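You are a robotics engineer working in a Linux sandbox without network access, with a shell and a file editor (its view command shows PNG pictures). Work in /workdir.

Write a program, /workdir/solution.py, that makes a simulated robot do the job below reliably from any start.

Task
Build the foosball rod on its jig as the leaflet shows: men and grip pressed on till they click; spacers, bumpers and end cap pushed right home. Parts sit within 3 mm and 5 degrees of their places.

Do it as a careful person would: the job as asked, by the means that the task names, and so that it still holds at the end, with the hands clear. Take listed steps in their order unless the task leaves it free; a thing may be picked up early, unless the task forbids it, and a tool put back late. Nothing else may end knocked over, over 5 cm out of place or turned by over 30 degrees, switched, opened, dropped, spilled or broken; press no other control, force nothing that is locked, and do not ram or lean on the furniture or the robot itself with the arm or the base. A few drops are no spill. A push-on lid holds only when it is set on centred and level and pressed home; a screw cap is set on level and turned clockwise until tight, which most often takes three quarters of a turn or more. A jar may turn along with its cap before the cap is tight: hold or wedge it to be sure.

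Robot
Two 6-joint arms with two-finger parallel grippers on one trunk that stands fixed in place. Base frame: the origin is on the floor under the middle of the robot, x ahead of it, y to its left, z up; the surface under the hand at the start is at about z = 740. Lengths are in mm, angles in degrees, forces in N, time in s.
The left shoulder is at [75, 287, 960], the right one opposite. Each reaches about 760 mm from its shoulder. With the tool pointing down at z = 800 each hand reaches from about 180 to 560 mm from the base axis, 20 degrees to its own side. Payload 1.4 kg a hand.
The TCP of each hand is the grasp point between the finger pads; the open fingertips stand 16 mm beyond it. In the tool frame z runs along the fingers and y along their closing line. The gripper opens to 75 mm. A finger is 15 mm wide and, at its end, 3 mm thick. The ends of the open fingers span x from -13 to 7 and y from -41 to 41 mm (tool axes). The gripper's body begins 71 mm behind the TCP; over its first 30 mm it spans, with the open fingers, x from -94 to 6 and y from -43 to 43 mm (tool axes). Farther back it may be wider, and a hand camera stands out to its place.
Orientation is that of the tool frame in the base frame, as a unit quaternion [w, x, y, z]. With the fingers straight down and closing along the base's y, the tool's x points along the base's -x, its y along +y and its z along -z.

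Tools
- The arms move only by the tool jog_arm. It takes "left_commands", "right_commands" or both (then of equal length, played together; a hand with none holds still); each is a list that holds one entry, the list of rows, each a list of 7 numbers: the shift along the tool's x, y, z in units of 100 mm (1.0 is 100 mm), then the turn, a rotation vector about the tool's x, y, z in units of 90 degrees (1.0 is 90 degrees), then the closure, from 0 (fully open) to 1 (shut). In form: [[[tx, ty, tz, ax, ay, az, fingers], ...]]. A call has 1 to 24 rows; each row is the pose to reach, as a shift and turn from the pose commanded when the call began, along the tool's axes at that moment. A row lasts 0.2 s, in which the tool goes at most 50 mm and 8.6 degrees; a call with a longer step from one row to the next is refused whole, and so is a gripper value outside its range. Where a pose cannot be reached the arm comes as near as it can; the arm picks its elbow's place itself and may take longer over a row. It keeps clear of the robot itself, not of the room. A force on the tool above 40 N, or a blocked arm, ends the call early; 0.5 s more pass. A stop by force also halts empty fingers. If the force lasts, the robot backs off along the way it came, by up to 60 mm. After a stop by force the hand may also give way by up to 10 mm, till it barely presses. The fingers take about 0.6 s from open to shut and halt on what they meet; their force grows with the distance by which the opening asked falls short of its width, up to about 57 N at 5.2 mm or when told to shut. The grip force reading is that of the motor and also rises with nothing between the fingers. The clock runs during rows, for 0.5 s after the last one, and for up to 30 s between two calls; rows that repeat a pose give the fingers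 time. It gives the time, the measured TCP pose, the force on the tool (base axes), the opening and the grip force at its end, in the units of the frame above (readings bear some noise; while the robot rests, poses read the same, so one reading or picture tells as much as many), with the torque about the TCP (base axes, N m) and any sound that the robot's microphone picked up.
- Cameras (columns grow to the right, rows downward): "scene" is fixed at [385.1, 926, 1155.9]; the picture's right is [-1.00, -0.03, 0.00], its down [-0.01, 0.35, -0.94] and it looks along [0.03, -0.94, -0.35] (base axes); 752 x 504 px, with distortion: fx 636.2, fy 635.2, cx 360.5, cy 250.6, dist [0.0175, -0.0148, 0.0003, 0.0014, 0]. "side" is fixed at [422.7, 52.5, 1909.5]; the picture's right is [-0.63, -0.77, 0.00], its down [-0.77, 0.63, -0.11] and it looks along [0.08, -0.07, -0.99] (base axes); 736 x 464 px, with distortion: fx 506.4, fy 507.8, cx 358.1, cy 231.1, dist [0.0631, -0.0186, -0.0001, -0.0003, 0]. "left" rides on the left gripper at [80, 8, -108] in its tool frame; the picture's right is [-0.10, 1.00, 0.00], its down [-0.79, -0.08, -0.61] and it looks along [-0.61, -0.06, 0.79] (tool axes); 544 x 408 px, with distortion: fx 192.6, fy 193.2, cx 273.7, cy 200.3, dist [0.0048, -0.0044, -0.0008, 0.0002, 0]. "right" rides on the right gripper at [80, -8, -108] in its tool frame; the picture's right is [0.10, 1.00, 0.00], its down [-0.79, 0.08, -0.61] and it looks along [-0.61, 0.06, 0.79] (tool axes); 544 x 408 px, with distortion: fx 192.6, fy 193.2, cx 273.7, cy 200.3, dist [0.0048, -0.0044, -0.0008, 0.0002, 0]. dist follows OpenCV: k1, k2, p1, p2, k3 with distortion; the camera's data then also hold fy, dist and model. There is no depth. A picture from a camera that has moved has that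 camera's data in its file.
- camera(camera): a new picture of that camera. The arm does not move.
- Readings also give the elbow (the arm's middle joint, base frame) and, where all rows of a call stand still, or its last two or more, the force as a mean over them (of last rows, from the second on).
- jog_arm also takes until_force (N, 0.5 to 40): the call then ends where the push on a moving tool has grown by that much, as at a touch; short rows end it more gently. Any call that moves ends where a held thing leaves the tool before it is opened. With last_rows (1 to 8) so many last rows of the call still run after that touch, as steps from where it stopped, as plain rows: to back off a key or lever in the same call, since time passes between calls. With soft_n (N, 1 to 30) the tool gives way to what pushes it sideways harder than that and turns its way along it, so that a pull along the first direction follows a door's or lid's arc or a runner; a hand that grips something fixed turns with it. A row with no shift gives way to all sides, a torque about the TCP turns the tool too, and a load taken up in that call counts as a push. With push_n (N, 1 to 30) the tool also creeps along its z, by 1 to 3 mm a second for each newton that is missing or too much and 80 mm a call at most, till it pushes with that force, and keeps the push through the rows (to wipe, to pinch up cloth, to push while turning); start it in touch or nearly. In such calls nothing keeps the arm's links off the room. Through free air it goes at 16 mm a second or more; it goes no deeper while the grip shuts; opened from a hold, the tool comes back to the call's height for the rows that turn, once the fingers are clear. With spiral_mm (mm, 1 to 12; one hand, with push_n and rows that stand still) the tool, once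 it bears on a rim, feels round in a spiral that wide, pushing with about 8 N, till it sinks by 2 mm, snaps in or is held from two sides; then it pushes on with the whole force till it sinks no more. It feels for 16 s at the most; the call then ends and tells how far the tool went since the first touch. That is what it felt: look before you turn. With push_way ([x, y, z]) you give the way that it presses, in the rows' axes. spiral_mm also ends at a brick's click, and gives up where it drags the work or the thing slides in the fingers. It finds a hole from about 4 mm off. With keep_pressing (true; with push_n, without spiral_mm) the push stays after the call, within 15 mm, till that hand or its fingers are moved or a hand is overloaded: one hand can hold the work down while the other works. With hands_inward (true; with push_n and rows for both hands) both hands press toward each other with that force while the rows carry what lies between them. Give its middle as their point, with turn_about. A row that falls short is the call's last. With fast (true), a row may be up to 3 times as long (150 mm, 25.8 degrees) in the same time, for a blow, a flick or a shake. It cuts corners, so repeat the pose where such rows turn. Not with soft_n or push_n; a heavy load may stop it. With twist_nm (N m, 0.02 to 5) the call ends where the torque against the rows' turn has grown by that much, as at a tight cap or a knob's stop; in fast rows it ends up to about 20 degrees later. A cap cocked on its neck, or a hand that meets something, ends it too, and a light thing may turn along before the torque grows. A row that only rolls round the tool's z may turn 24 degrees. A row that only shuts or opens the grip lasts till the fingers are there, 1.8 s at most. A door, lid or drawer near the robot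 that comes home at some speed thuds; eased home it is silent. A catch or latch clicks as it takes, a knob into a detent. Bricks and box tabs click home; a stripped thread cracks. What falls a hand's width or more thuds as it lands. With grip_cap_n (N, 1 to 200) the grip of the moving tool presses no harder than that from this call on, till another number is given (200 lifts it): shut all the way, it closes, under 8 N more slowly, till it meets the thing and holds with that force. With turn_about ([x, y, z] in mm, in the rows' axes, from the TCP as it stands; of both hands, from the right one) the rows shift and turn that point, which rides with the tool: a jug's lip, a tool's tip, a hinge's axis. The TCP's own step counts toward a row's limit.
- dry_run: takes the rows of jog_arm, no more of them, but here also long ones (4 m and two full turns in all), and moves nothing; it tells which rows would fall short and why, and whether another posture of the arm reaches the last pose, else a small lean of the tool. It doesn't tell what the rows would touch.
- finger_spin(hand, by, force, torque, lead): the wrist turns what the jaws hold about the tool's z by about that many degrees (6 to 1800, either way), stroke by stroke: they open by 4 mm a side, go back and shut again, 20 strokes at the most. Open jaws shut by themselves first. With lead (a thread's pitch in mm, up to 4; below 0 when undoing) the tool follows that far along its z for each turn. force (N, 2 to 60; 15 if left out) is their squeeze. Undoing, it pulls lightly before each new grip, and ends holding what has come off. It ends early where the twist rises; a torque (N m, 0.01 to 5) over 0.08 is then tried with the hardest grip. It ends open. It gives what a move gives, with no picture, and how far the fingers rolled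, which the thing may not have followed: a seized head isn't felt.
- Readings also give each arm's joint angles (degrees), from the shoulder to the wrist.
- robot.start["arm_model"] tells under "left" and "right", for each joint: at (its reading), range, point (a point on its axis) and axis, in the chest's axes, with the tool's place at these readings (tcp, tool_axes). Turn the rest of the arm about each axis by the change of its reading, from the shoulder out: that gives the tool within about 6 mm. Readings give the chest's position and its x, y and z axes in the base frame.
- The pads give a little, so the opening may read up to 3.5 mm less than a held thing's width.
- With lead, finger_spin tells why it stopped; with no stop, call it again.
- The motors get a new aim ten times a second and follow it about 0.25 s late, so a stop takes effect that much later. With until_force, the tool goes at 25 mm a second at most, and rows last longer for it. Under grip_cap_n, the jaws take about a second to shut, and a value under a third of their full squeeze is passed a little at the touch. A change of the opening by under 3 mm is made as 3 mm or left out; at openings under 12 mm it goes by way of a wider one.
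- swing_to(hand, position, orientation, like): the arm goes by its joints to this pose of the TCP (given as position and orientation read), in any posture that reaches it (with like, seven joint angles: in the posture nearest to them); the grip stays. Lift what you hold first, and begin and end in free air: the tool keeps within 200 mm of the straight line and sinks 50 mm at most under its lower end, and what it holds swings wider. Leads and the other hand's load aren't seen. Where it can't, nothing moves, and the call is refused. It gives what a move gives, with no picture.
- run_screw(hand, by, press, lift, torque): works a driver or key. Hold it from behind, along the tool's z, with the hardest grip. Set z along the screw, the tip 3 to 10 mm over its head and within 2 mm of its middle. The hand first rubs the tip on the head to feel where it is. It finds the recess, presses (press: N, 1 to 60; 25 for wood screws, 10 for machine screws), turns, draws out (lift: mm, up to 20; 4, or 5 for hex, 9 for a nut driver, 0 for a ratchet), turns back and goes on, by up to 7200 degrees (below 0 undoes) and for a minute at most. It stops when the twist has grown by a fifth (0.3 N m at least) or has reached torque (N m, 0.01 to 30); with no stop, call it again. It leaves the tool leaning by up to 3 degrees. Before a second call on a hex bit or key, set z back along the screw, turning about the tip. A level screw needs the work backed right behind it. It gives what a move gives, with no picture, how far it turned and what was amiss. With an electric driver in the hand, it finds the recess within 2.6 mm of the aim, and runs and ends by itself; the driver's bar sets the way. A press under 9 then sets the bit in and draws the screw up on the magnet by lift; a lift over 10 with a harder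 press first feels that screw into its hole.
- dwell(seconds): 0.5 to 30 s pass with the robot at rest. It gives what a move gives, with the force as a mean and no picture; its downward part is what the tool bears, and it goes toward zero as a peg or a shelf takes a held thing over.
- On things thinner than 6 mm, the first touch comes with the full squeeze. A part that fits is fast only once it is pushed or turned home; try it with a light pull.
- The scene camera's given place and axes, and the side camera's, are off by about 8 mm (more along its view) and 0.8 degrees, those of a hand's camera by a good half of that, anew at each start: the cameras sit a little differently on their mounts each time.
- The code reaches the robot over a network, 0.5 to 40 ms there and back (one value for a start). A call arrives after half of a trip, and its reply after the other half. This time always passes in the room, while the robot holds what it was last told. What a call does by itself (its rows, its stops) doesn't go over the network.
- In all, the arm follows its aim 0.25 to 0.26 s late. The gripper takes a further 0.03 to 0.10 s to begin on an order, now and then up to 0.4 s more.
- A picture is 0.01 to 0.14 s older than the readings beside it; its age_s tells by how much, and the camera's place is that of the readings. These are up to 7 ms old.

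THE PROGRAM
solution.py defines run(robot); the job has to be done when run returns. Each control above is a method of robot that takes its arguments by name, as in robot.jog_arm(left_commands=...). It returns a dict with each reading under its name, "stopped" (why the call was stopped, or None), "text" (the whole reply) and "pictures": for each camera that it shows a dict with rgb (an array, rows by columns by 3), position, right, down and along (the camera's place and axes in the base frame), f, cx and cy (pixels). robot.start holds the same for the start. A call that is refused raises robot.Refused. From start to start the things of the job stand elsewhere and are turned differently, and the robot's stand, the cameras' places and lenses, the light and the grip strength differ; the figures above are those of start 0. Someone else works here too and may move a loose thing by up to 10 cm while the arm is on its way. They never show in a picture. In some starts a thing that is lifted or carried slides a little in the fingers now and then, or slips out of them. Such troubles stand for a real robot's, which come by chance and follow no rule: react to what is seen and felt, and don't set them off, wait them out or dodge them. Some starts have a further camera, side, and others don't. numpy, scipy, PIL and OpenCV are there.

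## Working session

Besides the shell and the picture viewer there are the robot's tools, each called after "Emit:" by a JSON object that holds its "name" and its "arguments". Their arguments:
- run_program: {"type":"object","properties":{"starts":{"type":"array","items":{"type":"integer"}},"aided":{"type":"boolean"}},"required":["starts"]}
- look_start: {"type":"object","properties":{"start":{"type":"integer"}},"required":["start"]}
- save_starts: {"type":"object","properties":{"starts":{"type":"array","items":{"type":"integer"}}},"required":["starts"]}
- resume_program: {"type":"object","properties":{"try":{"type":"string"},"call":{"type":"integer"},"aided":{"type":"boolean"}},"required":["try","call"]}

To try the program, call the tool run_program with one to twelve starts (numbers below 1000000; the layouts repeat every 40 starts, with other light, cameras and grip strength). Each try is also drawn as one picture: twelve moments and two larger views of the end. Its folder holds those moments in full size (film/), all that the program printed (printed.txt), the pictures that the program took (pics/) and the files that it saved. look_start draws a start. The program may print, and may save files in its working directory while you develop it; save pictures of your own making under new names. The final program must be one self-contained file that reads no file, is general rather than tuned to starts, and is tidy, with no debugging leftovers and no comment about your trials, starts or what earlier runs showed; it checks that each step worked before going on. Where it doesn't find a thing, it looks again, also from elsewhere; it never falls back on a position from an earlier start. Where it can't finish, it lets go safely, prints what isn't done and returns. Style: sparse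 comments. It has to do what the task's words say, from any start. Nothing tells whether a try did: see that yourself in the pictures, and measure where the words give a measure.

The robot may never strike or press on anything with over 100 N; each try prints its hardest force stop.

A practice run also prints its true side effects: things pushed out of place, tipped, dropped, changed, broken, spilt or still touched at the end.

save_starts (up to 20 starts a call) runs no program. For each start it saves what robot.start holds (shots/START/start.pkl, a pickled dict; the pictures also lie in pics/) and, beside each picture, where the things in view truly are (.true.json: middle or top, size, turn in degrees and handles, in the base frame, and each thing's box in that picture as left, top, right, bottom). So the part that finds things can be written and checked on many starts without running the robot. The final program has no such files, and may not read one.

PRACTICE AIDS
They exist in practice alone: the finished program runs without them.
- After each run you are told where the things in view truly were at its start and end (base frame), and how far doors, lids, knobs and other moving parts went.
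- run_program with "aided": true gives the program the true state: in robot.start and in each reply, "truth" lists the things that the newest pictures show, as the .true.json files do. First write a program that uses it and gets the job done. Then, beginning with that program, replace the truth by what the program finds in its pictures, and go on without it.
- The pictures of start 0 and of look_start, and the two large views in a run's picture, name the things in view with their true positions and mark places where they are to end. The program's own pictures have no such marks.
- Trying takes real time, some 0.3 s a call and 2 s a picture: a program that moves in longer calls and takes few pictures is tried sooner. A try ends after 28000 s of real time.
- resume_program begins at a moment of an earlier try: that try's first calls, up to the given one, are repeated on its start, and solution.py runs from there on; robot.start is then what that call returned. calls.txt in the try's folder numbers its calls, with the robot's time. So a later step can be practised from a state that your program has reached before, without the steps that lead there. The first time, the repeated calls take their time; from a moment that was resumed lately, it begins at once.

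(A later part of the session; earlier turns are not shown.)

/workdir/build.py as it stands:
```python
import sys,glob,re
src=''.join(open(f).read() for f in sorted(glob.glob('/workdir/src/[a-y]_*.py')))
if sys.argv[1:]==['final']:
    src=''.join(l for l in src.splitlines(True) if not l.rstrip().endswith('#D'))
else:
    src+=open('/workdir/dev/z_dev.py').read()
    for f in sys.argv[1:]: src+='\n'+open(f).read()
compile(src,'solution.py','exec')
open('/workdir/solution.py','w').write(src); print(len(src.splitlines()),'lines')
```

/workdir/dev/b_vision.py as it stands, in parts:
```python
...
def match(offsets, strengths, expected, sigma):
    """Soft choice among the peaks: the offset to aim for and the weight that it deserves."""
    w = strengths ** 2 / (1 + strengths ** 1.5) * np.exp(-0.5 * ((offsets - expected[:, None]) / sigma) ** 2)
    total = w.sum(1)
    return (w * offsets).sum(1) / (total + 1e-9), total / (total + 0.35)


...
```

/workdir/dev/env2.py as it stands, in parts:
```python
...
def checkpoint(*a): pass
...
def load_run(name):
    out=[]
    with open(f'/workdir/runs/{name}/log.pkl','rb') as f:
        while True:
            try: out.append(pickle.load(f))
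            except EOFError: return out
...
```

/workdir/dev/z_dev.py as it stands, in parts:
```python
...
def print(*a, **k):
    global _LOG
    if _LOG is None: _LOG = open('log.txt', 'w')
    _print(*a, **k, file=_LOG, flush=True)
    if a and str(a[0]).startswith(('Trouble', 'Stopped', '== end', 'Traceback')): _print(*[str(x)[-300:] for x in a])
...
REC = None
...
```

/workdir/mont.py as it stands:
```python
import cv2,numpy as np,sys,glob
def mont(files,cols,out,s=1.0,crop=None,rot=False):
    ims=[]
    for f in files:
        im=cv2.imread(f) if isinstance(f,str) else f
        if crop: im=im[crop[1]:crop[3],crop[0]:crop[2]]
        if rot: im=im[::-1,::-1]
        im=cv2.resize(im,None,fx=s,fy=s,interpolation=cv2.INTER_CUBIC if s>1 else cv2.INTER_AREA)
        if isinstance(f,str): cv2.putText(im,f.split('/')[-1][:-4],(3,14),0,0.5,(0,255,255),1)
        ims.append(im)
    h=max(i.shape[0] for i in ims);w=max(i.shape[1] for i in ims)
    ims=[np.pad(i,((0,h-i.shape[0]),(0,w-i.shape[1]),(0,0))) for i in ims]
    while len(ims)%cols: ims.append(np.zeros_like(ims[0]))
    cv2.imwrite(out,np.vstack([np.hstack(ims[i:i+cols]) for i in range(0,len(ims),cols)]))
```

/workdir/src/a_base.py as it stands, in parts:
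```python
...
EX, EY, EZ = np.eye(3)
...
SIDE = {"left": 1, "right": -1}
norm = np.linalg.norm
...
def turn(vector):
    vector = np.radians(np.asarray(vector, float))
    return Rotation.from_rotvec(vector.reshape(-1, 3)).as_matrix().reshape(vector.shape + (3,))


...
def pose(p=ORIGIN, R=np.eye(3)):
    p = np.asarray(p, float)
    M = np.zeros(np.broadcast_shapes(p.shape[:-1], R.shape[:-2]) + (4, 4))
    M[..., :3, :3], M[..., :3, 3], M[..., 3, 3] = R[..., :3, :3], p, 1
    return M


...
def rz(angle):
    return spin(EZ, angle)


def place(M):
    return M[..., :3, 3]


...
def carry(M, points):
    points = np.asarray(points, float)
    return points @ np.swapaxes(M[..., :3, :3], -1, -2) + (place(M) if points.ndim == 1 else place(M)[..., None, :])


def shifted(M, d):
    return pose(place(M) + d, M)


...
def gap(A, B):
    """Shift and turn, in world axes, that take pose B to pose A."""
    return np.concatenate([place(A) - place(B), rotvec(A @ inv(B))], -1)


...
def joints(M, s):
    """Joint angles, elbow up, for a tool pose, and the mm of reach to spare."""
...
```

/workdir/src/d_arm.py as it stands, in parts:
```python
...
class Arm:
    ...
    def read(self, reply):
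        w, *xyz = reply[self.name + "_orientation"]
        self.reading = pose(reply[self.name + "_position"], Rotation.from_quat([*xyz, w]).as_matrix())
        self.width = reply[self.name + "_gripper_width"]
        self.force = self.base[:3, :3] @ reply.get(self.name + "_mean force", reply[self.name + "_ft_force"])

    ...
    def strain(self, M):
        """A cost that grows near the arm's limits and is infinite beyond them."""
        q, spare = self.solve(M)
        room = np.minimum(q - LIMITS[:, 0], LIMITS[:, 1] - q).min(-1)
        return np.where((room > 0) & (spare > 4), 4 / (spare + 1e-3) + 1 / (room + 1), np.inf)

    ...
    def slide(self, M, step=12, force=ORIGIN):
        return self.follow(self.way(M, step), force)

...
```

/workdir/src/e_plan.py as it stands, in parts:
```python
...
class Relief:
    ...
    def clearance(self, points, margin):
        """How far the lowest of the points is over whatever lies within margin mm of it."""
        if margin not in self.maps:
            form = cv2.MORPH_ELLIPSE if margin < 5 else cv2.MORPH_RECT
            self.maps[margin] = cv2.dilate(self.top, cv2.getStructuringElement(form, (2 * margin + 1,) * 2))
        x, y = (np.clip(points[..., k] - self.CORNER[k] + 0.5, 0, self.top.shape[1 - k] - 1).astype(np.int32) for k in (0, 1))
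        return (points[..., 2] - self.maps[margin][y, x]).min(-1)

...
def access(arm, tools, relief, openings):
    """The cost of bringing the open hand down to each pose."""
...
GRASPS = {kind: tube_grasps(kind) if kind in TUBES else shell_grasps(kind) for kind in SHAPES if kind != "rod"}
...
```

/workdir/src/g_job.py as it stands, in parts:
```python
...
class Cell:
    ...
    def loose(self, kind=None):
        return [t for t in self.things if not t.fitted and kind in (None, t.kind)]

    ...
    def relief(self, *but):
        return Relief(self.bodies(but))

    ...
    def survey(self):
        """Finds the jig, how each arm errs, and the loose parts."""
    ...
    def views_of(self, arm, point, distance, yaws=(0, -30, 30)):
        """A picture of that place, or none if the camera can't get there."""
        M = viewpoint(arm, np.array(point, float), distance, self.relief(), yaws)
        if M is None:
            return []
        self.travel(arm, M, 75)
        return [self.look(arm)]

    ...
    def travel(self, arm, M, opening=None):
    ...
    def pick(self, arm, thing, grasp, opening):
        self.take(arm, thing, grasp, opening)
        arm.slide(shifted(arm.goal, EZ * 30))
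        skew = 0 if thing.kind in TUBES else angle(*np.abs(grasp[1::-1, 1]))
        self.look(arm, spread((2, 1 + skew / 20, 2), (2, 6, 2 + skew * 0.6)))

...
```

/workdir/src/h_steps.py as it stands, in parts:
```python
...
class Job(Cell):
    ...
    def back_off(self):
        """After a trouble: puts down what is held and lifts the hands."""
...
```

```bash
cd /workdir; cat > dev/s1.py <<'EOF'
import re,sys,glob,numpy as np
np.set_printoptions(precision=1,suppress=True,linewidth=170)
def vec(l): return np.array(re.findall(r'-?\d+\.?\d*',l[l.index('['):l.index(']')]),float)
for f in sorted(glob.glob(f'/workdir/runs/{sys.argv[1]}*/log.txt')):
    out=[];cur=None
    for l in open(f):
        l=re.sub(r'\[pic \d+\]','',l).strip()
        m=re.match(r'(plain|striped) at .* (left|right) grasp (\d+) -> (\d)',l)
        if m: cur=m[1]; out.append(f'\n   {m[1][0]}{m[2][0]}{m[3]}>{m[4]}:' if cur==sys.argv[2] else '')
        elif l.startswith('=='): cur=None
        elif cur==sys.argv[2] and l.startswith('down'): out.append(' d'+' '.join(f'{v:.1f}' for v in vec(l)[:3]))
        elif cur==sys.argv[2] and l.startswith('left at'): out.append(' L'+' '.join(f'{v:.1f}' for v in vec(l)[:3]))
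    print(f.split('/')[-2],''.join(out).replace('\n  ',' |'))
EOF
python3 dev/s1.py 020 plain; python3 dev/s1.py 020 striped
```

```text
020_start0  | pl4>4: d-0.4 -0.3 -0.8 L-0.2 -0.5 -1.1 | pr4>0: d0.7 -0.1 -0.6 L0.3 0.1 -0.8 | pl5>3: d0.4 0.1 -0.3 L0.5 0.2 -0.3 | pr6>1: d0.3 -0.1 0.0 L-0.1 0.1 -0.4 | pr7>2: d0.4 0.2 0.0 L0.9 0.3 -0.6
020_start1  | pl4>2: d0.7 0.1 -0.5 L0.4 0.2 -0.7 | pl3>3: d0.2 -0.3 -0.2 L0.2 -0.0 -0.8 | pl1>4: | pl3>4: d-0.7 0.2 0.2 L-0.2 0.2 -0.4 | pr6>0: d1.8 -0.7 0.1 L2.0 -0.1 -1.4 | pr6>1: d0.9 -0.5 -0.0 L0.7 -0.5 -0.5
020_start10  | pl5>4: d0.7 -0.5 -0.2 L0.6 -0.4 -0.2 | pl5>3: d1.3 -0.6 -0.7 L1.2 -0.2 -0.7 | pl8>2: d0.5 -0.5 -0.4 L1.4 -0.2 -0.5 | pr8>0: d2.3 3.9 5.9 d0.2 2.7 4.7 d-0.5 -0.5 0.3 L1.0 -0.3 -0.5 | pr8>1: d-0.6 0.2 -0.2 L0.6 -0.1 -0.2
020_start11  | pl3>4: d-0.7 0.2 0.4 L-0.1 0.1 -0.5 | pr3>0: d-1.0 -0.3 -0.2 L0.3 0.3 -0.9 | pl3>3: d-0.7 -0.0 0.1 L0.0 -0.1 -0.6 | pr4>1: d0.2 0.7 2.2 d2.0 1.7 3.7 d3.7 1.3 3.4 L3.9 1.5 3.8 | pr4>1: d0.0 0.6 2.0 d3.1 0.8 2.9 d-0.2 0.7 0.5 L-0.2 -0.3 -0.2 | pl5>2: d0.4 -0.3 -0.0 L0.3 -0.3 0.3
020_start12  | pr3>1: d-0.5 -0.5 -0.2 L-0.3 0.1 -0.6 | pr3>0: d-0.4 0.0 -0.3 L0.1 0.2 -0.7 | pl3>4: d-0.7 -0.1 -0.1 L-0.3 -0.0 -0.7 | pl5>3: d1.1 -0.4 -0.4 L1.0 -0.5 -0.7 | pl8>2: d0.6 0.1 0.3 L1.3 0.4 -0.5
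020_start14  | pl3>4: d-0.5 0.5 0.2 L-0.2 0.3 -0.2 | pl3>3: d0.3 0.1 -0.3 L0.6 0.3 -0.6 | pl4>2: d3.0 1.1 3.4 d2.7 -1.7 3.2 d0.1 -0.3 -0.3 L0.3 -0.1 -0.6 | pl5>1: d4.0 -0.0 3.1 d0.5 -0.3 -0.5 L0.0 -0.0 -0.4 | pr6>0: d1.8 -0.2 -0.3 L2.5 0.1 -1.4 | pr4>0: d-5.3 -2.0 2.8 d-0.3 0.4 2.7 d0.5 -0.1 2.8
020_start15  | pl4>4: d-0.1 0.5 0.2 L0.1 0.5 -0.1 | pr4>0: d0.1 0.2 -0.1 L0.2 0.2 -0.5 | pl5>3: d1.0 0.4 -0.4 L0.8 0.4 -0.5 | pr5>1: d0.5 0.4 -0.2 L0.4 0.2 -0.3 | pr7>2: d-0.2 0.7 2.3 d4.1 1.2 3.2 d-0.5 0.3 0.0 L0.1 -0.1 -0.3
020_start16  | pl4>4: d-0.4 0.1 0.1 L-0.5 0.3 -0.1 | pl4>3: d0.7 0.1 -0.3 L0.6 0.1 -0.3 | pr5>0: d0.7 -0.5 -0.2 L-0.3 -0.4 -0.1 | pl6>2: d0.0 -0.2 0.1 L-0.0 0.3 -0.3 | pr5>1: d0.7 0.2 -0.5 L-0.2 0.3 -0.6
020_start5  | pl4>3: d0.1 0.3 -0.1 L0.1 0.3 -0.7 | pr4>0: d0.2 -0.4 -0.6 L-0.2 -0.1 -0.7 | pl3>4: d-1.4 -0.5 0.7 L-0.1 -0.6 -0.4 | pl6>2: d1.6 -0.4 3.6 d2.1 -1.3 3.4 d2.8 -0.2 3.5 L3.7 -0.1 3.3 | pl6>2: d3.6 -1.0 18.2 d11.3 -1.9 24.6 d2.9 0.0 17.5 L2.0 -0.7 16.9 | pl7>2: d0.5 -0.4 0.5 L0.3 -0.3 -1.0 | pr8>1: d0.2 -0.0 3.1 d3.3 0.4 3.6 d0.1 0.8 3.1 L-0.1 -0.5 -0.3
020_start6  | pl5>4: d-0.7 -0.0 0.1 L-0.4 -0.6 0.2 | pr5>0: d0.5 -0.0 -0.2 L0.7 0.0 -0.9 | pr7>1: d0.5 0.5 -0.1 L0.7 0.4 -0.5 | pl6>3: d2.7 -0.8 3.2 d-0.8 -0.1 -0.0 L-0.6 0.0 -0.1
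020_start7  | pl6>4: d0.1 0.6 -0.1 L0.1 0.5 -0.2 | pr6>0: d1.6 -0.7 -0.6 L1.7 -0.1 -1.3 | pr7>1: d-0.3 -0.2 -0.3 L0.9 -0.0 -0.6 | pr7>2: d-0.0 0.6 2.8 d-0.6 0.5 0.1 L1.2 0.3 -0.5 | pl7>3: d3.0 0.7 3.2 d2.7 -0.9 2.9 d-1.1 0.3 -0.3 L0.6 -0.5 -0.4
020_start9  | pr5>0: d-0.1 0.4 -0.3 L-0.4 0.1 -0.5 | pl6>4: d0.7 0.0 0.3 L0.3 -0.1 -0.4 | pl8>3: d0.2 -0.8 -3.4 d-1.1 -0.1 3.4 d-0.7 -0.4 -0.6 L0.2 -0.4 -0.2 | pr8>1: d-0.4 0.7 1.2 L0.6 0.2 -0.5
020_start0  | sl4>4: d-0.3 0.3 1.5 L-0.2 0.2 0.2 | sr4>0: d0.9 -0.5 0.8 L0.1 -0.5 -0.3 | sr4>1: d0.3 0.3 1.0 L-0.2 0.3 -0.1 | sl5>3: d0.8 0.5 0.6 L0.7 -0.4 -0.3 | sr6>2: d-0.3 1.6 3.4 d1.0 2.1 3.4 d0.6 0.0 1.0 L1.1 -0.5 -0.5
020_start1  | sl3>4: d-0.7 -0.5 1.8 L-0.5 -0.0 0.5 | sl3>3: d0.5 0.1 1.2 L-0.6 0.3 0.0 | sr3>0: d0.1 0.2 1.5 L-0.1 -0.7 0.3 | sl4>2: d0.7 0.0 0.7 L0.1 0.2 -0.3 | sr5>1: d1.0 -0.7 0.8 L0.9 -0.7 -0.5
020_start10 
020_start11 
020_start12  | sr3>0: d1.1 0.4 0.0 L-0.5 -0.3 -0.3 | sr3>1: d0.2 0.2 1.0 L-0.5 0.0 0.0 | sr3>2: d0.3 -0.4 1.6 L-0.7 -1.0 0.2 | sl5>4: d1.3 -0.4 1.3 L0.9 0.1 -0.2 | sl4>3: d0.5 0.0 0.7 L0.1 -0.2 -0.3
020_start14 
020_start15 
020_start16  | sr3>0: d0.9 -0.4 0.9 L-0.8 -0.8 0.3 | sl4>4: d-0.6 -0.2 1.3 L-0.9 0.3 0.4 | sr4>1: d0.6 -0.7 0.9 L0.1 -0.4 -0.4 | sl5>3: d0.8 -0.0 0.6 d0.8 0.2 0.8 L0.9 -0.1 -0.4 | sr7>2: d2.0 -0.6 2.0 d0.8 1.2 6.1 d0.2 2.0 2.3
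020_start5  | sl3>4: d0.5 2.8 3.8 d0.3 -1.0 0.7 L1.5 -0.7 -1.4 | sr3>0: d0.7 -0.1 0.1 L1.2 0.0 -2.0 | sl4>3: d0.2 0.3 0.7 L0.3 -0.1 -0.3 | sr5>1: d-0.5 0.1 1.3 d0.6 -0.6 0.9 L1.5 -0.5 -0.7 | sl6>2: d-0.8 -0.6 1.2 L0.2 -0.9 -0.1
020_start6 
020_start7 
020_start9 
```

```bash
cd /workdir; grep -n "" runs/020_start14/log.txt | sed -n '/plain at/,$p' | awk -F: '$1>205 && $1<300' | cut -c1-150 | sed 's/  */ /g' | grep -v "settle\|travel"
```

```text
206: over [-0.3 -0.5 0.2 -0. 0.2 0.1]
207: [pic 145] in hand 0.67 240 [-1. -0.7 0. -0.1 -0.2 -0.2]
208: look left 0.50 900 [-1.3 -0.4 -0.4 0. 0.1 -0.1] sd [0.07 0.12 0.08]
209: down [ 4. -0. 3.1 -0.3 -0.4 -0. ] [-0.2 -0.7 2.8]
211: [pic 150] in hand 0.66 241 [-1.1 -0.8 0.2 0.1 -0.2 -0.3]
212: look left 0.50 900 [ 0. -1.4 0.7 -0.1 -0. -0.1] sd [0.07 0.12 0.08]
213: over [ 0.2 1.7 -1. -0.4 0.2 -0. ]
215: [pic 154] in hand 0.67 239 [-1. -0.7 -0.1 0. -0.2 -0.3]
216: look left 0.50 900 [-0.3 -0.2 0. 0. 0. -0. ] sd [0.07 0.12 0.08]
217: over [-0.5 -0.1 1.1 -0.5 0.2 -0. ]
218: [pic 156] in hand 0.63 240 [-1.5 -0.7 0.6 0. -0.4 -0.3]
219: look left 0.52 900 [-0. 0.5 -0.5 -0. -0. 0. ] sd [0.06 0.12 0.08]
220: down [ 0.5 -0.3 -0.5 -0.4 -0.2 -0. ] [ 1. -0.6 2.9]
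221: [pic 160] look left 0.50 900 [-0.4 -0.6 0.5 0. -0.1 0. ] sd [0.13 0.18 0.11]
222: refind 0.68 248 [-0.5 0.3 0. -0. -0.1 0. ]
223: left at [ 0. -0. -0.4 -0.4 -0.2 0. ]
224:== checkpoint 160 t=207.2 cpu=26
225:plain at [-131. 25.] 4 right grasp 6 -> 0
227: [pic 163] look right 0.59 900 [ 0.8 -0.7 -0.2 0. -0.1 0.1] sd [0.28 0.4 0.27]
228: refind 0.67 261 [ 0.2 0.2 -0.7 0.2 0.1 -0.2]
229: [pic 165] look right 0.63 900 [ 1.8 -1.4 0.8 -0. 0.2 -0.1] sd [0.24 0.34 0.19]
230: refind 0.66 229 [ 0.7 0.6 -0.1 -0.2 -0.5 0.3]
233: gripped 29.1 56.0 [-0.2 0.6 0.8 0.3 0.5 -0.1]
234: [pic 171] in hand 0.70 224 [-0.1 0.5 -0.8 0.1 0.2 0.1]
235: look right 0.58 900 [-0.1 0.5 0.4 0. 0. 0. ] sd [0.23 0.32 0.19]
237: [pic 173] in hand 0.70 222 [ 0.8 0.6 0.8 0.4 -2. 0.1]
238: look right 0.50 900 [ 0.4 -0.8 -0.8 0. 0.3 -0.1] sd [0.15 0.11 0.14]
240: [pic 177] in hand 0.71 222 [ 0.8 0.6 0.9 0.4 -1.9 0.2]
241: look right 0.50 900 [ 0.5 -0.5 0.1 0. -0. -0.1] sd [0.11 0.1 0.13]
242: over [ 0.6 0.4 -0.9 0.1 0.3 -0. ]
243: [pic 179] in hand 0.67 238 [ 0.6 0.6 1.1 0.4 -2. 0.2]
244: look right 0.49 900 [-0.5 0.1 -0.4 0. 0. 0. ] sd [0.1 0.09 0.12]
245: down [ 1.8 -0.2 -0.3 0.1 0.2 -0. ] [-0.3 0.2 1.6]
246: [pic 183] look right 0.52 900 [-0.6 1.7 -0.1 -0. -0.1 0.2] sd [0.23 0.14 0.17]
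247: refind 0.69 247 [ 0.8 0.2 -0.7 -0.6 -1.3 0. ]
248: left at [ 2.5 0.1 -1.4 -0.5 -1.1 -0. ]
249:== checkpoint 183 t=238.8 cpu=29
250:plain at [ 3. -240.] -0 right grasp 4 -> 0
252: [pic 185] look right 0.53 900 [ 1.3 -1.3 -0.6 -0. -0. -0.1] sd [0.2 0.17 0.21]
253: refind 0.69 231 [-1.1 -0.4 0. -0.1 0.3 -0.1]
254: [pic 187] look right 0.54 900 [ 0.6 -0.6 0.5 0. 0. -0. ] sd [0.12 0.12 0.15]
255: refind 0.67 255 [ 0.2 0.1 0.3 0.1 -0.2 0. ]
258: gripped 29.4 56.1 [ 0.3 0.5 -1.4 0.1 0. 0.1]
259: [pic 193] in hand 0.67 250 [ 0.3 0.4 -0.7 -0. 0.3 0.2]
260: look right 0.51 900 [-0.3 0.5 1.9 -0. -0. 0.1] sd [0.09 0.1 0.13]
262: [pic 195] in hand 0.67 249 [ 0.3 0.4 -0.6 0. 0.2 0.2]
263: look right 0.50 900 [-0.4 0.5 -0.9 0. 0.1 0.1] sd [0.08 0.1 0.13]
265: [pic 201] in hand 0.69 250 [ 0.3 0.4 -0.7 0.1 0.3 0.1]
266: look right 0.49 900 [ 0.4 -0.3 -0.7 0. 0. 0. ] sd [0.12 0.11 0.15]
267: over [ 0.2 0.5 8. 0.8 -1.8 0.5]
268: [pic 203] in hand 0.69 248 [ 0.3 0.5 -0.7 -0. 0.3 0.2]
269: look right 0.51 900 [-0.1 0.6 -0.5 0. -0. 0. ] sd [0.09 0.11 0.14]
270: down [-5.3 -2. 2.8 0.6 -0.5 0.5] [-0.8 0.3 1.1]
272: [pic 209] in hand 0.69 249 [ 0.3 0.4 -0.6 0.2 0.2 0.2]
273: look right 0.51 900 [-0.1 0.3 0.6 0. -0. 0. ] sd [0.1 0.1 0.14]
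274: over [ 0. -0.1 1. 1.5 -3.4 0.4]
275: [pic 211] in hand 0.68 268 [ 0.3 0.4 -0.6 0.3 0.2 0.1]
276: look right 0.51 900 [-0.5 0. -0.8 -0. 0.1 -0. ] sd [0.09 0.1 0.13]
277: down [-0.3 0.4 2.7 1.8 -3.5 0.9] [ 0.1 -0.2 2.6]
279: [pic 216] in hand 0.69 250 [ 0.4 0.4 -0.7 0. 0.3 0.2]
280: look right 0.50 900 [ 0.6 0.1 0.5 0. -0. 0. ] sd [0.1 0.1 0.13]
281: over [ 0.3 0.3 0.3 2.2 -4.1 0.8]
282: [pic 218] in hand 0.68 268 [ 0.3 0.4 -0.6 0.3 0.8 0.2]
283: look right 0.50 900 [-0.4 -0.3 -0.8 -0.1 0. -0. ] sd [0.09 0.09 0.13]
284: down [ 0.5 -0.1 2.8 2. -3.7 0.5] [1.3 0.7 3.7]
285: [pic 222] look right 0.52 900 [-0.2 0.7 0. 0. -0.1 0.1] sd [0.26 0.21 0.22]
286: refind 0.32 281 [-0. -2.5 0. -0.7 0.6 1.3]
287:Trouble with the plain shells: the plain isn't where it was expected.
289: [pic 228] look left 0.56 900 [-0.4 -1.1 -0.1 -0. 0. -0.2] sd [0.43 0.42 0.31]
291: [pic 230] look left 0.59 900 [-0.4 0.3 -0.3 0. 0. 0. ] sd [0.46 0.36 0.49]
293: [pic 232] look left 0.61 900 [ 0.6 -0.6 -0.5 -0.1 -0.1 -0. ] sd [0.46 0.37 0.65]
295: [pic 234] look right 0.59 900 [ 0.1 0.2 -0.3 -0. -0. 0.1] sd [0.45 0.49 0.36]
297: [pic 236] look right 0.56 900 [-0. 0. -0.1 0. -0. 0.1] sd [0.47 0.38 0.51]
299: [pic 238] look right 0.55 900 [ 0.1 0.3 -0.5 -0. -0.1 0.1] sd [0.49 0.41 0.66]
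```

```bash
cd /workdir; cat > dev/a6.py <<'EOF'
exec(open('/workdir/dev/env2.py').read())
rows=[]
for name in sys.argv[1:]:
    log=load_run(name); aim={}; last={}
    def rd(r,a):
        w,*x=r[a+'_orientation']; return pose(r[a+'_position'],Rotation.from_quat([*x,w]).as_matrix())
    for a in SIDE: aim[a]=last[a]=rd(log[0][2],a)
    for i,(n,kw,r) in enumerate(log):
        if n!='jog_arm': continue
        for a in SIDE:
            if a+'_commands' in kw:
                R=kw[a+'_commands'][0]; row=np.array(R[-1]); A=aim[a]@pose(row[:3]*100,turn(row[3:6]*90))
                now=last[a] if r['stopped'] else rd(r,a)
                d=joints(A,SIDE[a])[0]-joints(now,SIDE[a])[0]; g=gap(A,now)
                if r['stopped'] or norm(g[:3])>105: rows.append((bool(r['stopped']),norm(g[:3]),f"{name[9:]:3s}{i:4d} {a[0]} n{len(R)} {d.round(1)} gap {norm(g[:3]):.0f} {norm(g[3:]):.0f} step {norm(row[:3])*100:.0f} {(r['stopped'] or '')[11:18]}"))
                aim[a]=rd(r,a) if r['stopped'] else A; last[a]=rd(r,a)
    del log
for r in sorted(rows): print(r[2])
EOF
python3 dev/a6.py 020_start0 020_start5 020_start12 020_start16 021_start3
```

```text
0   245 r n2 [-0.1  6.1  3.6  8.8 -0.3  0.2] gap 106 19 step 32 
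5   853 l n3 [  7.1   1.6   0.8   6.4 -11.5   0.5] gap 107 18 step 15 
5   898 r n3 [  7.5  -0.5   2.    5.4 -13.8   1.2] gap 108 20 step 18 
5   680 l n4 [  5.7  -1.    3.9   6.9 -15.3   1.3] gap 109 21 step 20 
12  222 r n2 [-0.1  6.6  4.4  9.1 -0.6 -0.1] gap 110 20 step 26 
16  270 l n2 [-0.1  6.1  3.6  9.8 -0.1  0.1] gap 110 19 step 33 
0   607 r n3 [  7.6  -0.8   4.3   3.6 -13.4   1.8] gap 111 20 step 19 
16  304 r n2 [-0.1  6.3  3.6  9.3 -0.7 -0.2] gap 111 19 step 34 
5   384 l n2 [ 0.3  6.2  5.7  6.4 -0.8  1. ] gap 111 18 step 28 
3    61 r n3 [ 0.   7.9  2.   2.5 -4.9  1.6] gap 111 13 step 15 
3    45 r n2 [-0.1  6.9  2.5  5.1 -3.3  1.1] gap 111 15 step 13 
0   567 l n3 [  7.5  -1.    2.7   6.2 -14.    1.4] gap 113 20 step 13 
0   222 l n2 [ 0.   6.1  3.9 10.1 -0.5 -0.3] gap 114 20 step 34 
3    78 r n3 [0.  7.  5.4 4.7 0.1 1. ] gap 114 17 step 16 
12  279 r n2 [ 0.2  7.5  3.9  8.8 -1.5  0.3] gap 116 20 step 28 
12  303 l n2 [-0.2  5.9  4.2 10.3 -1.6 -0.2] gap 116 21 step 34 
12  349 l n2 [-0.1  7.7  3.4  9.1 -1.8 -0.1] gap 118 20 step 30 
16  237 r n2 [ 0.   7.   5.2  8.2  0.3 -0.3] gap 118 20 step 28 
3    46 r n2 [ 0.   7.7  2.4  6.4 -3.7  1.2] gap 124 17 step 13 
3    62 r n3 [ 0.1  8.9  2.2  3.  -5.5  1.8] gap 125 15 step 15 
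5   681 l n4 [  6.7  -0.6   3.7   9.  -17.9   1. ] gap 128 24 step 20 
3    79 r n3 [ 0.   8.   5.9  5.4 -0.1  1. ] gap 128 19 step 16 
3    47 r n2 [ 0.1  8.5  2.8  6.9 -4.   1.2] gap 136 18 step 13 
5   385 l n2 [ 0.4  7.9  7.   8.1 -0.9  1.2] gap 137 23 step 28 
3    63 r n3 [ 0.   9.8  2.4  3.6 -6.4  2. ] gap 138 17 step 15 
12  280 r n2 [ 0.1  8.9  5.5 10.5 -2.1  0.3] gap 141 25 step 27 
3    23 r n2 [ 0.   5.2  2.9  8.9 -2.   0.3] gap 111 17 step 18 row 2 (
16  392 r n4 [-0.1  5.1  4.   9.  -2.7  0.3] gap 115 18 step 102 row 4 (
16  410 r n4 [-0.3  5.2  3.5  9.9 -3.   0.2] gap 116 19 step 100 row 4 (
5   512 r n2 [-0.   6.3  3.9 10.7 -1.4  0. ] gap 121 21 step 38 row 2 (
5   491 r n2 [ 0.5  5.9  4.3 11.8 -2.5  0.4] gap 127 22 step 38 row 2 (
5   539 l n2 [-0.2  5.7  4.1 11.8 -2.5 -0.8] gap 128 22 step 43 row 2 (
16  331 l n2 [ 0.2  6.7  3.4 13.  -1.5 -0.1] gap 130 23 step 39 row 2 (
0   354 r n2 [-0.1  7.4  2.8 11.6 -2.9  0.5] gap 131 22 step 42 row 2 (
5   183 l n18 [ 0.1  6.8  4.6  7.3 -2.9  0.5] gap 132 19 step 31 row 18 
0   301 l n2 [-0.   6.6  4.6 11.6 -1.9 -0.5] gap 134 23 step 39 row 2 (
0   339 r n2 [-0.1  7.5  3.5 10.9 -2.7  0.4] gap 135 22 step 42 row 2 (
0   324 r n2 [-0.   7.3  4.1 12.2 -3.6  0.1] gap 142 24 step 41 row 2 (
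3    80 r n3 [ 0.   9.1  6.5  6.2 -0.3  1.1] gap 144 22 step 16 row 3 (
5   682 l n4 [  7.9  -0.5   4.   10.8 -20.6   1. ] gap 147 28 step 20 row 4 (
16  375 r n2 [-0.1  5.7  5.1 14.5 -4.3 -0.8] gap 149 26 step 46 row 2 (
12  304 l n2 [-0.2  7.6  5.4 13.7 -2.1 -0.3] gap 149 27 step 33 row 2 (
3    48 r n2 [ 0.1  9.3  3.   7.8 -4.4  1.3] gap 149 20 step 13 row 2 (
3    64 r n3 [ 0.1 10.9  2.6  4.1 -7.2  2.2] gap 153 19 step 15 row 3 (
3    31 r n12 [-0.2  8.   3.3 12.6 -2.7  0.4] gap 154 24 step 54 row 12 
5   386 l n2 [ 0.4  9.9  7.9 10.3 -1.2  1.2] gap 163 28 step 27 row 2 (
16  415 r n20 [-58.9 -54.3  30.7  69.3 -29.7 -46.6] gap 537 52 step 535 row 13 
```

```bash
cd /workdir; grep -n -B4 "Trouble" runs/020_start10/log.txt | sed -n 1,12p | cut -c1-140; grep -n -B3 "Trouble" runs/020_start6/log.txt | sed -n 1,4p | cut -c1-140;  grep -n -B3 "Trouble" runs/020_start9/log.txt | sed -n 1,4p | cut -c1-140; grep -n -B6 "Trouble" runs/020_start15/log.txt | sed -n 1,8p | cut -c1-140; grep -h "   shell" runs/020_start{6,9,10,15}/log.txt | awk '!s[$0]++' | cut -c1-100 | awk '{printf "%s | ", $0} NR%2==0{print ""}' | tr -s ' ' | head -50
```

```text
273-restage striped at [ -26. -389.   -1.] right grasp 27 cost 1.7
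274-    travel [ 1.1  0.8  2.2  0.4 -0.1 -0. ]
275-    [pic 214]    look right 0.49 900 [ 1.6  0.9 -0.1 -0.2  0.2  0.2] sd [0.2  0.17 0.15]
276-    refind 0.31 187 [ 0.3 -0.1 -0.1  0.   0.1  0.1]
277:Trouble with the rod: the striped isn't where it was expected.
--
295-restage striped at [ -26. -389.   -1.] right grasp 27 cost 1.7
296-    travel [ 0.6  1.2 -0.5 -0.1 -0.   0.1]
297-    [pic 232]    look right 0.46 900 [-1.2  1.5  1.1 -0.1  0.1 -0. ] sd [0.21 0.17 0.15]
298-    refind 0.31 189 [ 2.1  0.7 -0.2  0.   0.1  0.3]
299:Trouble with the rod: the striped isn't where it was expected.
--
254-    travel [ 0.3  1.1 -1.9 -0.1  0.1 -0. ]
255-    [pic 151]    look left 0.49 900 [ 0.7  0.5 -0.9  0.1  0.  -0.1] sd [0.23 0.54 0.43]
256-    refind 0.18 234 [ 0.9  0.8  0.1 -0.1 -0.   0. ]
257:Trouble with the plain shells: the plain isn't where it was expected.
215-    travel [-1.6  0.6  1.3 -0.1  0.1  0.1]
216-    [pic 160]    look left 0.52 900 [ 1.8 -0.5  0.7 -0.   0.2 -0.2] sd [0.17 0.27 0.23]
217-    refind 0.20 253 [ 1.  -1.1 -0.1  0.2  0.8  2.3]
218:Trouble with the plain shells: the plain isn't where it was expected.
318-    stage at [-135.   40.    0.] [0. 0. 0.] 0.4880230179025018
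319-    travel [-1.6  0.3 -0.9  0.   0.   0.3]
320-    [pic 225]    in hand 0.15 315 [ 2.2 -0.4  2.2 -0.6 -6.3 -1.4]
321-    look right 0.55 900 [ 0.2 -0.2  0.1  0.   0.1 -0.1] sd [0.27 0.2  0.21]
322-    [pic 230]    look right 0.55 900 [ 0.3 -0.9 -0.4 -0.1  0.2 -0.1] sd [0.25 0.22 0.23]
323-    refind 0.12 349 [-3.8 -1.2 -2.4  0.4 -1.6  3.8]
324:Trouble with the rod: the striped isn't where it was expected.
 shell striped [-185. -107.5] 174 match 0.83 fit 0.70 393 [ 1.4 0.2 0.6 -0.3 0.3 0.5] | shell plain [-130. 257.5] 348 match 0.82 fit 0.57 376 [ 0.4 1. -0.8 0.1 0.3 -2.8] | 
 shell plain [-145. 50.] 6 match 0.81 fit 0.63 381 [-1.7 -0.1 1.1 -0.4 0.5 0.7] | shell plain [-147.5 142.5] 30 match 0.81 fit 0.61 361 [-2. -1.2 0.4 -1. -0.1 2.7] | 
 shell striped [-222.5 -375. ] 96 match 0.80 fit 0.71 421 [ 1.2 -0.7 0.4 -0.1 -0.3 2.2] | shell striped [-142.5 -227.5] 342 match 0.80 fit 0.70 422 [ 1. 1.7 1. -0.2 0.8 3. ] | 
 shell striped [-150. -22.5] 354 match 0.78 fit 0.64 433 [ 0.4 0.8 1.3 -0.2 1.3 0.6] | shell plain [-17.5 335. ] 174 match 0.76 fit 0.55 208 [-3.8 -0.6 -1.3 -0. -0.3 -3.6] | 
 shell plain [-32.5 527.5] 126 match 0.71 fit 0.22 276 [-3.8 -4.1 -0.4 -0.2 0. 4.3] | shell striped [ -57.5 -410. ] 240 match 0.71 fit 0.68 232 [ 4.3 -2.3 -0.6 -0.3 -0.4 -2.2] | 
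 shell plain [-32.5 527.5] 126 match 0.70 fit 0.22 293 [-4. -4.2 -0.8 -0.3 -0.3 4.1] | shell plain [ 62.5 -227.5] 348 match 0.53 fit 0.32 97 [-8.4 -3.7 -1. -0.1 1. 3.3] | 
 shell plain [ 65. 227.5] 12 match 0.51 fit 0.35 104 [-13.1 4.3 -1.1 -0.2 0.8 -2.8] | shell plain [-25. 470.] 132 match 0.70 fit 0.20 260 [-3.3 -1.9 -0.5 -0.2 -0.3 0.6] | 
 shell plain [ 62.5 -227.5] 348 match 0.54 fit 0.35 99 [-8.5 -4. -0.9 -0. 1.3 4.1] | shell plain [ 65. 227.5] 12 match 0.53 fit 0.25 103 [-12.5 4.9 -1. -0.2 0.5 -4.4] | 
 shell plain [-25. 470.] 132 match 0.70 fit 0.21 259 [-3.4 -1.6 -0.6 -0.2 -0.3 1.2] | shell plain [ 65. -227.5] 348 match 0.55 fit 0.35 93 [-10.2 -5.7 -1.1 0.2 1.3 2.8] | 
 shell plain [ 65. 227.5] 12 match 0.51 fit 0.28 105 [-13.1 3.1 -1.3 -0.3 1.3 -1.9] | shell plain [-25. 470.] 132 match 0.70 fit 0.21 258 [-3. -1.9 -0.9 -0.2 -0.2 1. ] | 
 shell plain [ 62.5 -227.5] 348 match 0.54 fit 0.31 94 [-9.3 -1.7 -0.5 0.1 0.6 5.4] | shell plain [ 65. 227.5] 12 match 0.52 fit 0.23 103 [-12.8 6.2 -0.6 -0.2 0.2 -3.2] | 
 shell plain [-25. 470.] 132 match 0.70 fit 0.22 258 [-3.3 -1.8 -0.6 -0.2 -0.2 1.8] | shell plain [ 62.5 -227.5] 348 match 0.54 fit 0.34 94 [-8.3 -2.8 -0.8 0. 1. 4.5] | 
 shell plain [ 65. 227.5] 12 match 0.51 fit 0.16 84 [-20.6 4.1 -1.3 -0.1 0.4 -4.6] | shell plain [-25. 470.] 132 match 0.70 fit 0.22 263 [-3.3 -1.7 -0.8 -0.2 -0.4 1.5] | 
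 shell plain [ 65. -227.5] 348 match 0.54 fit 0.33 96 [-12. -6.2 -0.6 0.1 0.6 4.9] | shell plain [ 65. 227.5] 12 match 0.52 fit 0.33 128 [-2.8 4.1 -0. -0.1 0.4 -1.3] | 
 shell plain [-205. 120.] 252 match 0.89 fit 0.69 508 [-0.2 -0.6 0.6 -0.7 -0.4 1. ] | shell plain [-120. 307.5] 354 match 0.85 fit 0.65 365 [-1.4 0.1 0.7 -0. 0.5 -2.2] | 
 shell plain [-150. 237.5] 0 match 0.84 fit 0.67 430 [ 0.4 -0. 0.7 0.2 0.2 -2.8] | shell striped [-132.5 -255. ] 0 match 0.83 fit 0.69 431 [ 2.5 0.4 1. -0.4 0.6 -0.5] | 
 shell striped [-142.5 -172.5] 6 match 0.83 fit 0.72 445 [ 1.7 1.1 1.5 -0. 1.2 0.7] | shell striped [-227.5 -337.5] 90 match 0.83 fit 0.65 484 [-1. 0.6 1.8 0.1 0.5 -0.6] | 
 shell plain [-147.5 -12.5] 12 match 0.82 fit 0.66 396 [-2. 0.7 2.3 -0.5 0.6 0.9] | shell striped [-147.5 -85. ] 0 match 0.81 fit 0.64 461 [ 1.2 0.7 1.6 -0.4 1.4 -0.3] | 
 shell striped [ 0. -340.] 174 match 0.81 fit 0.54 292 [ 4. -2.2 -0.8 -1. 0.4 -2.7] | shell plain [-10. 395.] 258 match 0.74 fit 0.28 261 [-4.2 -0.3 -0.6 0.3 0. -3.5] | 
 shell plain [-10. 395.] 258 match 0.73 fit 0.26 247 [-3.1 -0.9 -0.5 0.2 -0.3 -2.7] | shell plain [ 65. -227.5] 348 match 0.53 fit 0.31 86 [-9.6 -5. -0.3 0.3 1. 9.5] | 
 shell plain [ 65. 227.5] 12 match 0.50 fit 0.23 97 [-11. 7.8 -1.3 -0.1 0.7 -9.5] | shell plain [-10. 395.] 258 match 0.73 fit 0.25 250 [-3.5 -0.3 -0.7 0.1 -0.1 -3.7] | 
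 shell plain [ 65. -227.5] 348 match 0.53 fit 0.36 105 [ 0.5 -4.9 0.6 0. 0.6 10.8] | shell plain [ 65. 227.5] 12 match 0.52 fit 0.27 100 [ 0.6 5.4 1.7 -0.3 -0.1 -11.6] | 
 shell plain [-10. 395.] 258 match 0.73 fit 0.25 254 [-3.7 -0.1 -0.7 0.2 -0.1 -3.6] | shell plain [ 65. 227.5] 12 match 0.53 fit 0.26 81 [-10.4 6.7 -0.6 -0.2 0.9 -11.3] | 
 shell plain [ 65. -227.5] 348 match 0.52 fit 0.32 89 [-9.4 -1.6 -0.9 0.1 0.8 7.1] | shell plain [-10. 395.] 258 match 0.73 fit 0.26 252 [-3.8 -0. -0.6 0.2 0. -3.3] | 
 shell plain [ 65. -227.5] 348 match 0.53 fit 0.33 83 [-8.4 -5.4 -1.1 0.1 1. 9.5] | shell plain [ 65. 227.5] 12 match 0.52 fit 0.28 111 [-11.3 3.2 -1.8 -0.1 0.6 -1.5] | 
 shell plain [-10. 395.] 258 match 0.73 fit 0.25 251 [-3.7 0.1 -0.7 0.2 0. -3.5] | shell plain [ 65. -227.5] 348 match 0.53 fit 0.34 85 [-10.2 -4.3 -0.7 0.1 0.5 7.1] | 
 shell plain [ 65. 227.5] 12 match 0.52 fit 0.24 104 [-13.6 6.6 0.1 -0.1 0.5 -6.6] | shell plain [-10. 395.] 258 match 0.73 fit 0.25 251 [-3.5 0.1 -0.8 0.2 -0.1 -3.5] | 
 shell plain [ 65. -227.5] 348 match 0.54 fit 0.30 83 [-9. -4.4 -1.1 0.1 0.9 3.1] | shell plain [ 65. 227.5] 12 match 0.53 fit 0.24 103 [-14.3 7.6 -0. -0.2 1. -6.8] | 
 shell plain [-205. 172.5] 168 match 0.84 fit 0.59 496 [-2. 0.6 2.4 -1.8 1.5 -1.2] | shell plain [-152.5 257.5] 6 match 0.83 fit 0.62 466 [-0.4 0.1 1.6 -0.5 1.2 1.7] | 
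 shell plain [-142.5 97.5] 12 match 0.81 fit 0.64 432 [-1.6 1.8 1.8 -0.2 1. 2.8] | shell striped [-137.5 -222.5] 354 match 0.81 fit 0.61 424 [ 2. 0.8 1.7 -0.6 1.3 1.7] | 
 shell striped [-150. -287.5] 354 match 0.81 fit 0.65 393 [-0. 0.7 0.6 0.3 0.6 0.5] | shell plain [-67.5 337.5] 342 match 0.80 fit 0.65 306 [-1.4 -0.5 1.2 0.1 1.1 -2.9] | 
 shell plain [-132.5 35. ] 0 match 0.80 fit 0.63 397 [-1.3 -0.4 1.6 0.3 1. -1.5] | shell striped [-175. -137.5] 306 match 0.80 fit 0.69 457 [ 2.3 -1. 2. 0.5 0.4 1.3] | 
 shell striped [-175. -27.5] 174 match 0.77 fit 0.60 436 [-1.3 -0.1 2.2 -0.9 0.3 -2.4] | shell striped [ -30. -387.5] 126 match 0.72 fit 0.57 275 [ 3.9 -1.9 -1.1 -0.3 -0.3 -1.7] | 
 shell striped [ -30. -390.] 126 match 0.74 fit 0.60 264 [ 3.6 0.7 -0.9 0.1 -0.4 -1.6] | shell plain [ 65. 227.5] 12 match 0.55 fit 0.28 101 [-12.2 3.9 -0.7 0. 0. -5.7] | 
 shell plain [ 62.5 -230. ] 348 match 0.48 fit 0.30 95 [-8.8 -2.8 -0. -0.2 -0.1 2.3] | shell striped [ -30. -390.] 126 match 0.75 fit 0.61 262 [ 3.7 0.6 -1. 0.1 -0.4 -1.7] | 
 shell plain [ 60. 227.5] 12 match 0.54 fit 0.33 108 [-7.9 4.7 -0.2 0.2 -0.2 -2.7] | shell plain [ 60. -227.5] 348 match 0.48 fit 0.38 108 [-6.5 -5.9 -0. -0.1 0.4 1.3] | 
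 shell striped [ -30. -390.] 126 match 0.70 fit 0.59 265 [ 4. 0.4 -1.1 -0. -0.5 -1.6] | shell plain [ 65. 227.5] 12 match 0.52 fit 0.37 101 [-11.6 8.7 -0.9 -0. 0.7 -8.6] | 
 shell plain [ 60. -227.5] 348 match 0.48 fit 0.38 109 [-6.2 -5.9 -0.3 -0.2 0.3 1.4] | shell striped [ -30. -390.] 126 match 0.72 fit 0.61 263 [ 3.8 0.5 -1. 0. -0.4 -1.7] | 
 shell plain [ 65. 227.5] 12 match 0.55 fit 0.27 90 [-11.4 8. -0.9 0.1 0.4 -11. ] | shell plain [ 62.5 -230. ] 348 match 0.48 fit 0.35 101 [-7.8 -2.2 -1. -0.2 0.9 3.2] | 
 shell striped [ -30. -390.] 126 match 0.73 fit 0.61 264 [ 3.6 0.4 -0.9 0. -0.3 -1.5] | shell plain [ 62.5 227.5] 12 match 0.55 fit 0.31 104 [-10.7 4.5 -0.7 0. 0. -1.9] | 
 shell plain [ 60. -230.] 348 match 0.47 fit 0.39 112 [-6.3 -3.9 -0.1 -0.3 0.4 0.7] | shell striped [ -30. -390.] 126 match 0.72 fit 0.61 261 [ 3.7 0.4 -0.9 0. -0.4 -1.6] | 
 shell plain [ 65. 227.5] 12 match 0.54 fit 0.31 93 [-10.9 5.6 -1.4 0. 0.3 -10.1] | shell plain [-200. 215.] 162 match 0.86 fit 0.68 483 [-0.4 1. 0.9 -0.5 0.5 1.2] | 
 shell plain [-167.5 90. ] 348 match 0.85 fit 0.68 456 [-1.9 0.7 0.3 -0.5 0.3 1.5] | shell striped [-185. -115.] 192 match 0.85 fit 0.69 381 [-0.7 0.5 1.8 -0.3 0.5 -1.7] | 
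 shell striped [-180. -185.] 150 match 0.84 fit 0.68 405 [-0. 0.6 1.2 -0.1 0.2 -0. ] | shell striped [-142.5 -297.5] 0 match 0.83 fit 0.68 391 [ 1.2 -0.3 0.7 0.1 0.8 -1.9] | 
 shell plain [-147.5 35. ] 0 match 0.83 fit 0.68 410 [-0.7 0.1 1. -0.3 0.2 0.6] | shell plain [-37.5 462.5] 216 match 0.82 fit 0.67 214 [-4.3 -2.7 -0.7 -0.3 0.1 -1.1] | 
 shell plain [ -5. 320.] 348 match 0.79 fit 0.65 250 [ 0.1 1.1 -0.4 0. 0.3 -0.5] | shell striped [-130. -30.] 348 match 0.78 fit 0.68 408 [ 0.4 -0. 1.1 -0.4 0.6 2.7] | 
 shell striped [ 15. -405.] 270 match 0.77 fit 0.61 282 [ 4.6 -5. -0.5 0.1 -0.3 -0.1] | shell striped [-127.5 50. ] 36 match 0.79 fit 0.72 381 [ 1.1 0.2 1.1 -0.9 0. 0.6] | 
 shell plain [ 65. 227.5] 12 match 0.50 fit 0.13 79 [-21.3 4.7 -1.3 0.1 0.5 -3.8] | shell plain [ 57.5 -230. ] 348 match 0.49 fit 0.32 107 [-5.5 -1.4 0.8 0.3 0.1 6.1] | 
```

```bash
cd /workdir; cat > dev/x10.py <<'EOF'
# drops shells on the way to the jig and records views of them
def drops(job, count, kinds):
    rng = np.random.default_rng(int(abs(job.arms[0].base[0, 3]) * 10))
    spots = []
    for i in range(count):
        best = (np.inf,)
        for t in job.loose():
            if t.kind in kinds and all(norm(place(t.pose)[:2] - s[:2]) > 110 for s in spots):
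                G = GRASPS[t.kind]
                for arm in job.arms:
                    c = np.where(G.final, access(arm, t.pose @ G.tools, job.relief(t), G.openings) + G.costs + 0.5 * (np.arange(len(G.final)) % 9 < 4), np.inf)
                    if c.min() < best[0]: best = (c.min(), t, arm, c.argmin())
        if not np.isfinite(best[0]): break
        _, t, arm, k = best; G = GRASPS[t.kind]
        for _ in range(200):
            p = np.array([rng.uniform(-110, 0), rng.uniform(-60, 280) * arm.s, rng.uniform(62, 90)])
            M = pose(p, rz(rng.uniform(-15, 15))) @ G.tools[k]
            if np.isfinite(arm.strain(M)) and all(abs(p[1] - s[1]) > 95 for s in spots) and job.relief().clearance(carry(pose(p), t.shape.hull), 16) > 10: break
        else: continue
        try:
            job.pick(arm, t, G.tools[k], G.openings[k])
            job.travel(arm, shifted(M, [-10, 40 * arm.s, 0]))
        except Trouble as e:
            print("Trouble", e); job.back_off(); continue
        arm.opening = 50
        arm.slide(M, 20)
        arm.held = None; job.things.remove(t); spots.append(p)
        print("dropped", t.kind, p.round())
        arm.slide(shifted(arm.goal, EZ * 40))
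    return spots
def record(job, spots):
    views, truth = [], {}
    real = job.robot
    def shot(arm, point, d, yaws=(0, -30, 30)):
        for v in job.views_of(arm, point, d, yaws):
            views.append((REC.n, v.pose, arm.tool, arm.width, d))
    for arm, y in itertools.product(job.arms, (110, 290, 440)): shot(arm, (-105, y * arm.s, 0), 320)
    for p in spots:
        for yaw in (-80, 0, 80): shot(job.arms[int(p[1] < 0)], p * [1, 1, 0] + [-20, 0, 20], 210, np.array([1, 0.6]) * yaw * np.sign(p[1]))
    _pk.dump((views, spots), open("views.pkl", "wb")); checkpoint(job)
def experiment(robot):
    job = Job(robot)
    lp = job.list_parts
    job.views_of, keep = (lambda *a: []), job.views_of
    job.survey(); del job.views_of
    record(job, drops(job, 5, ("plain", "striped")))
EOF
python3 build.py dev/x10.py
```

```text
1939 lines
```

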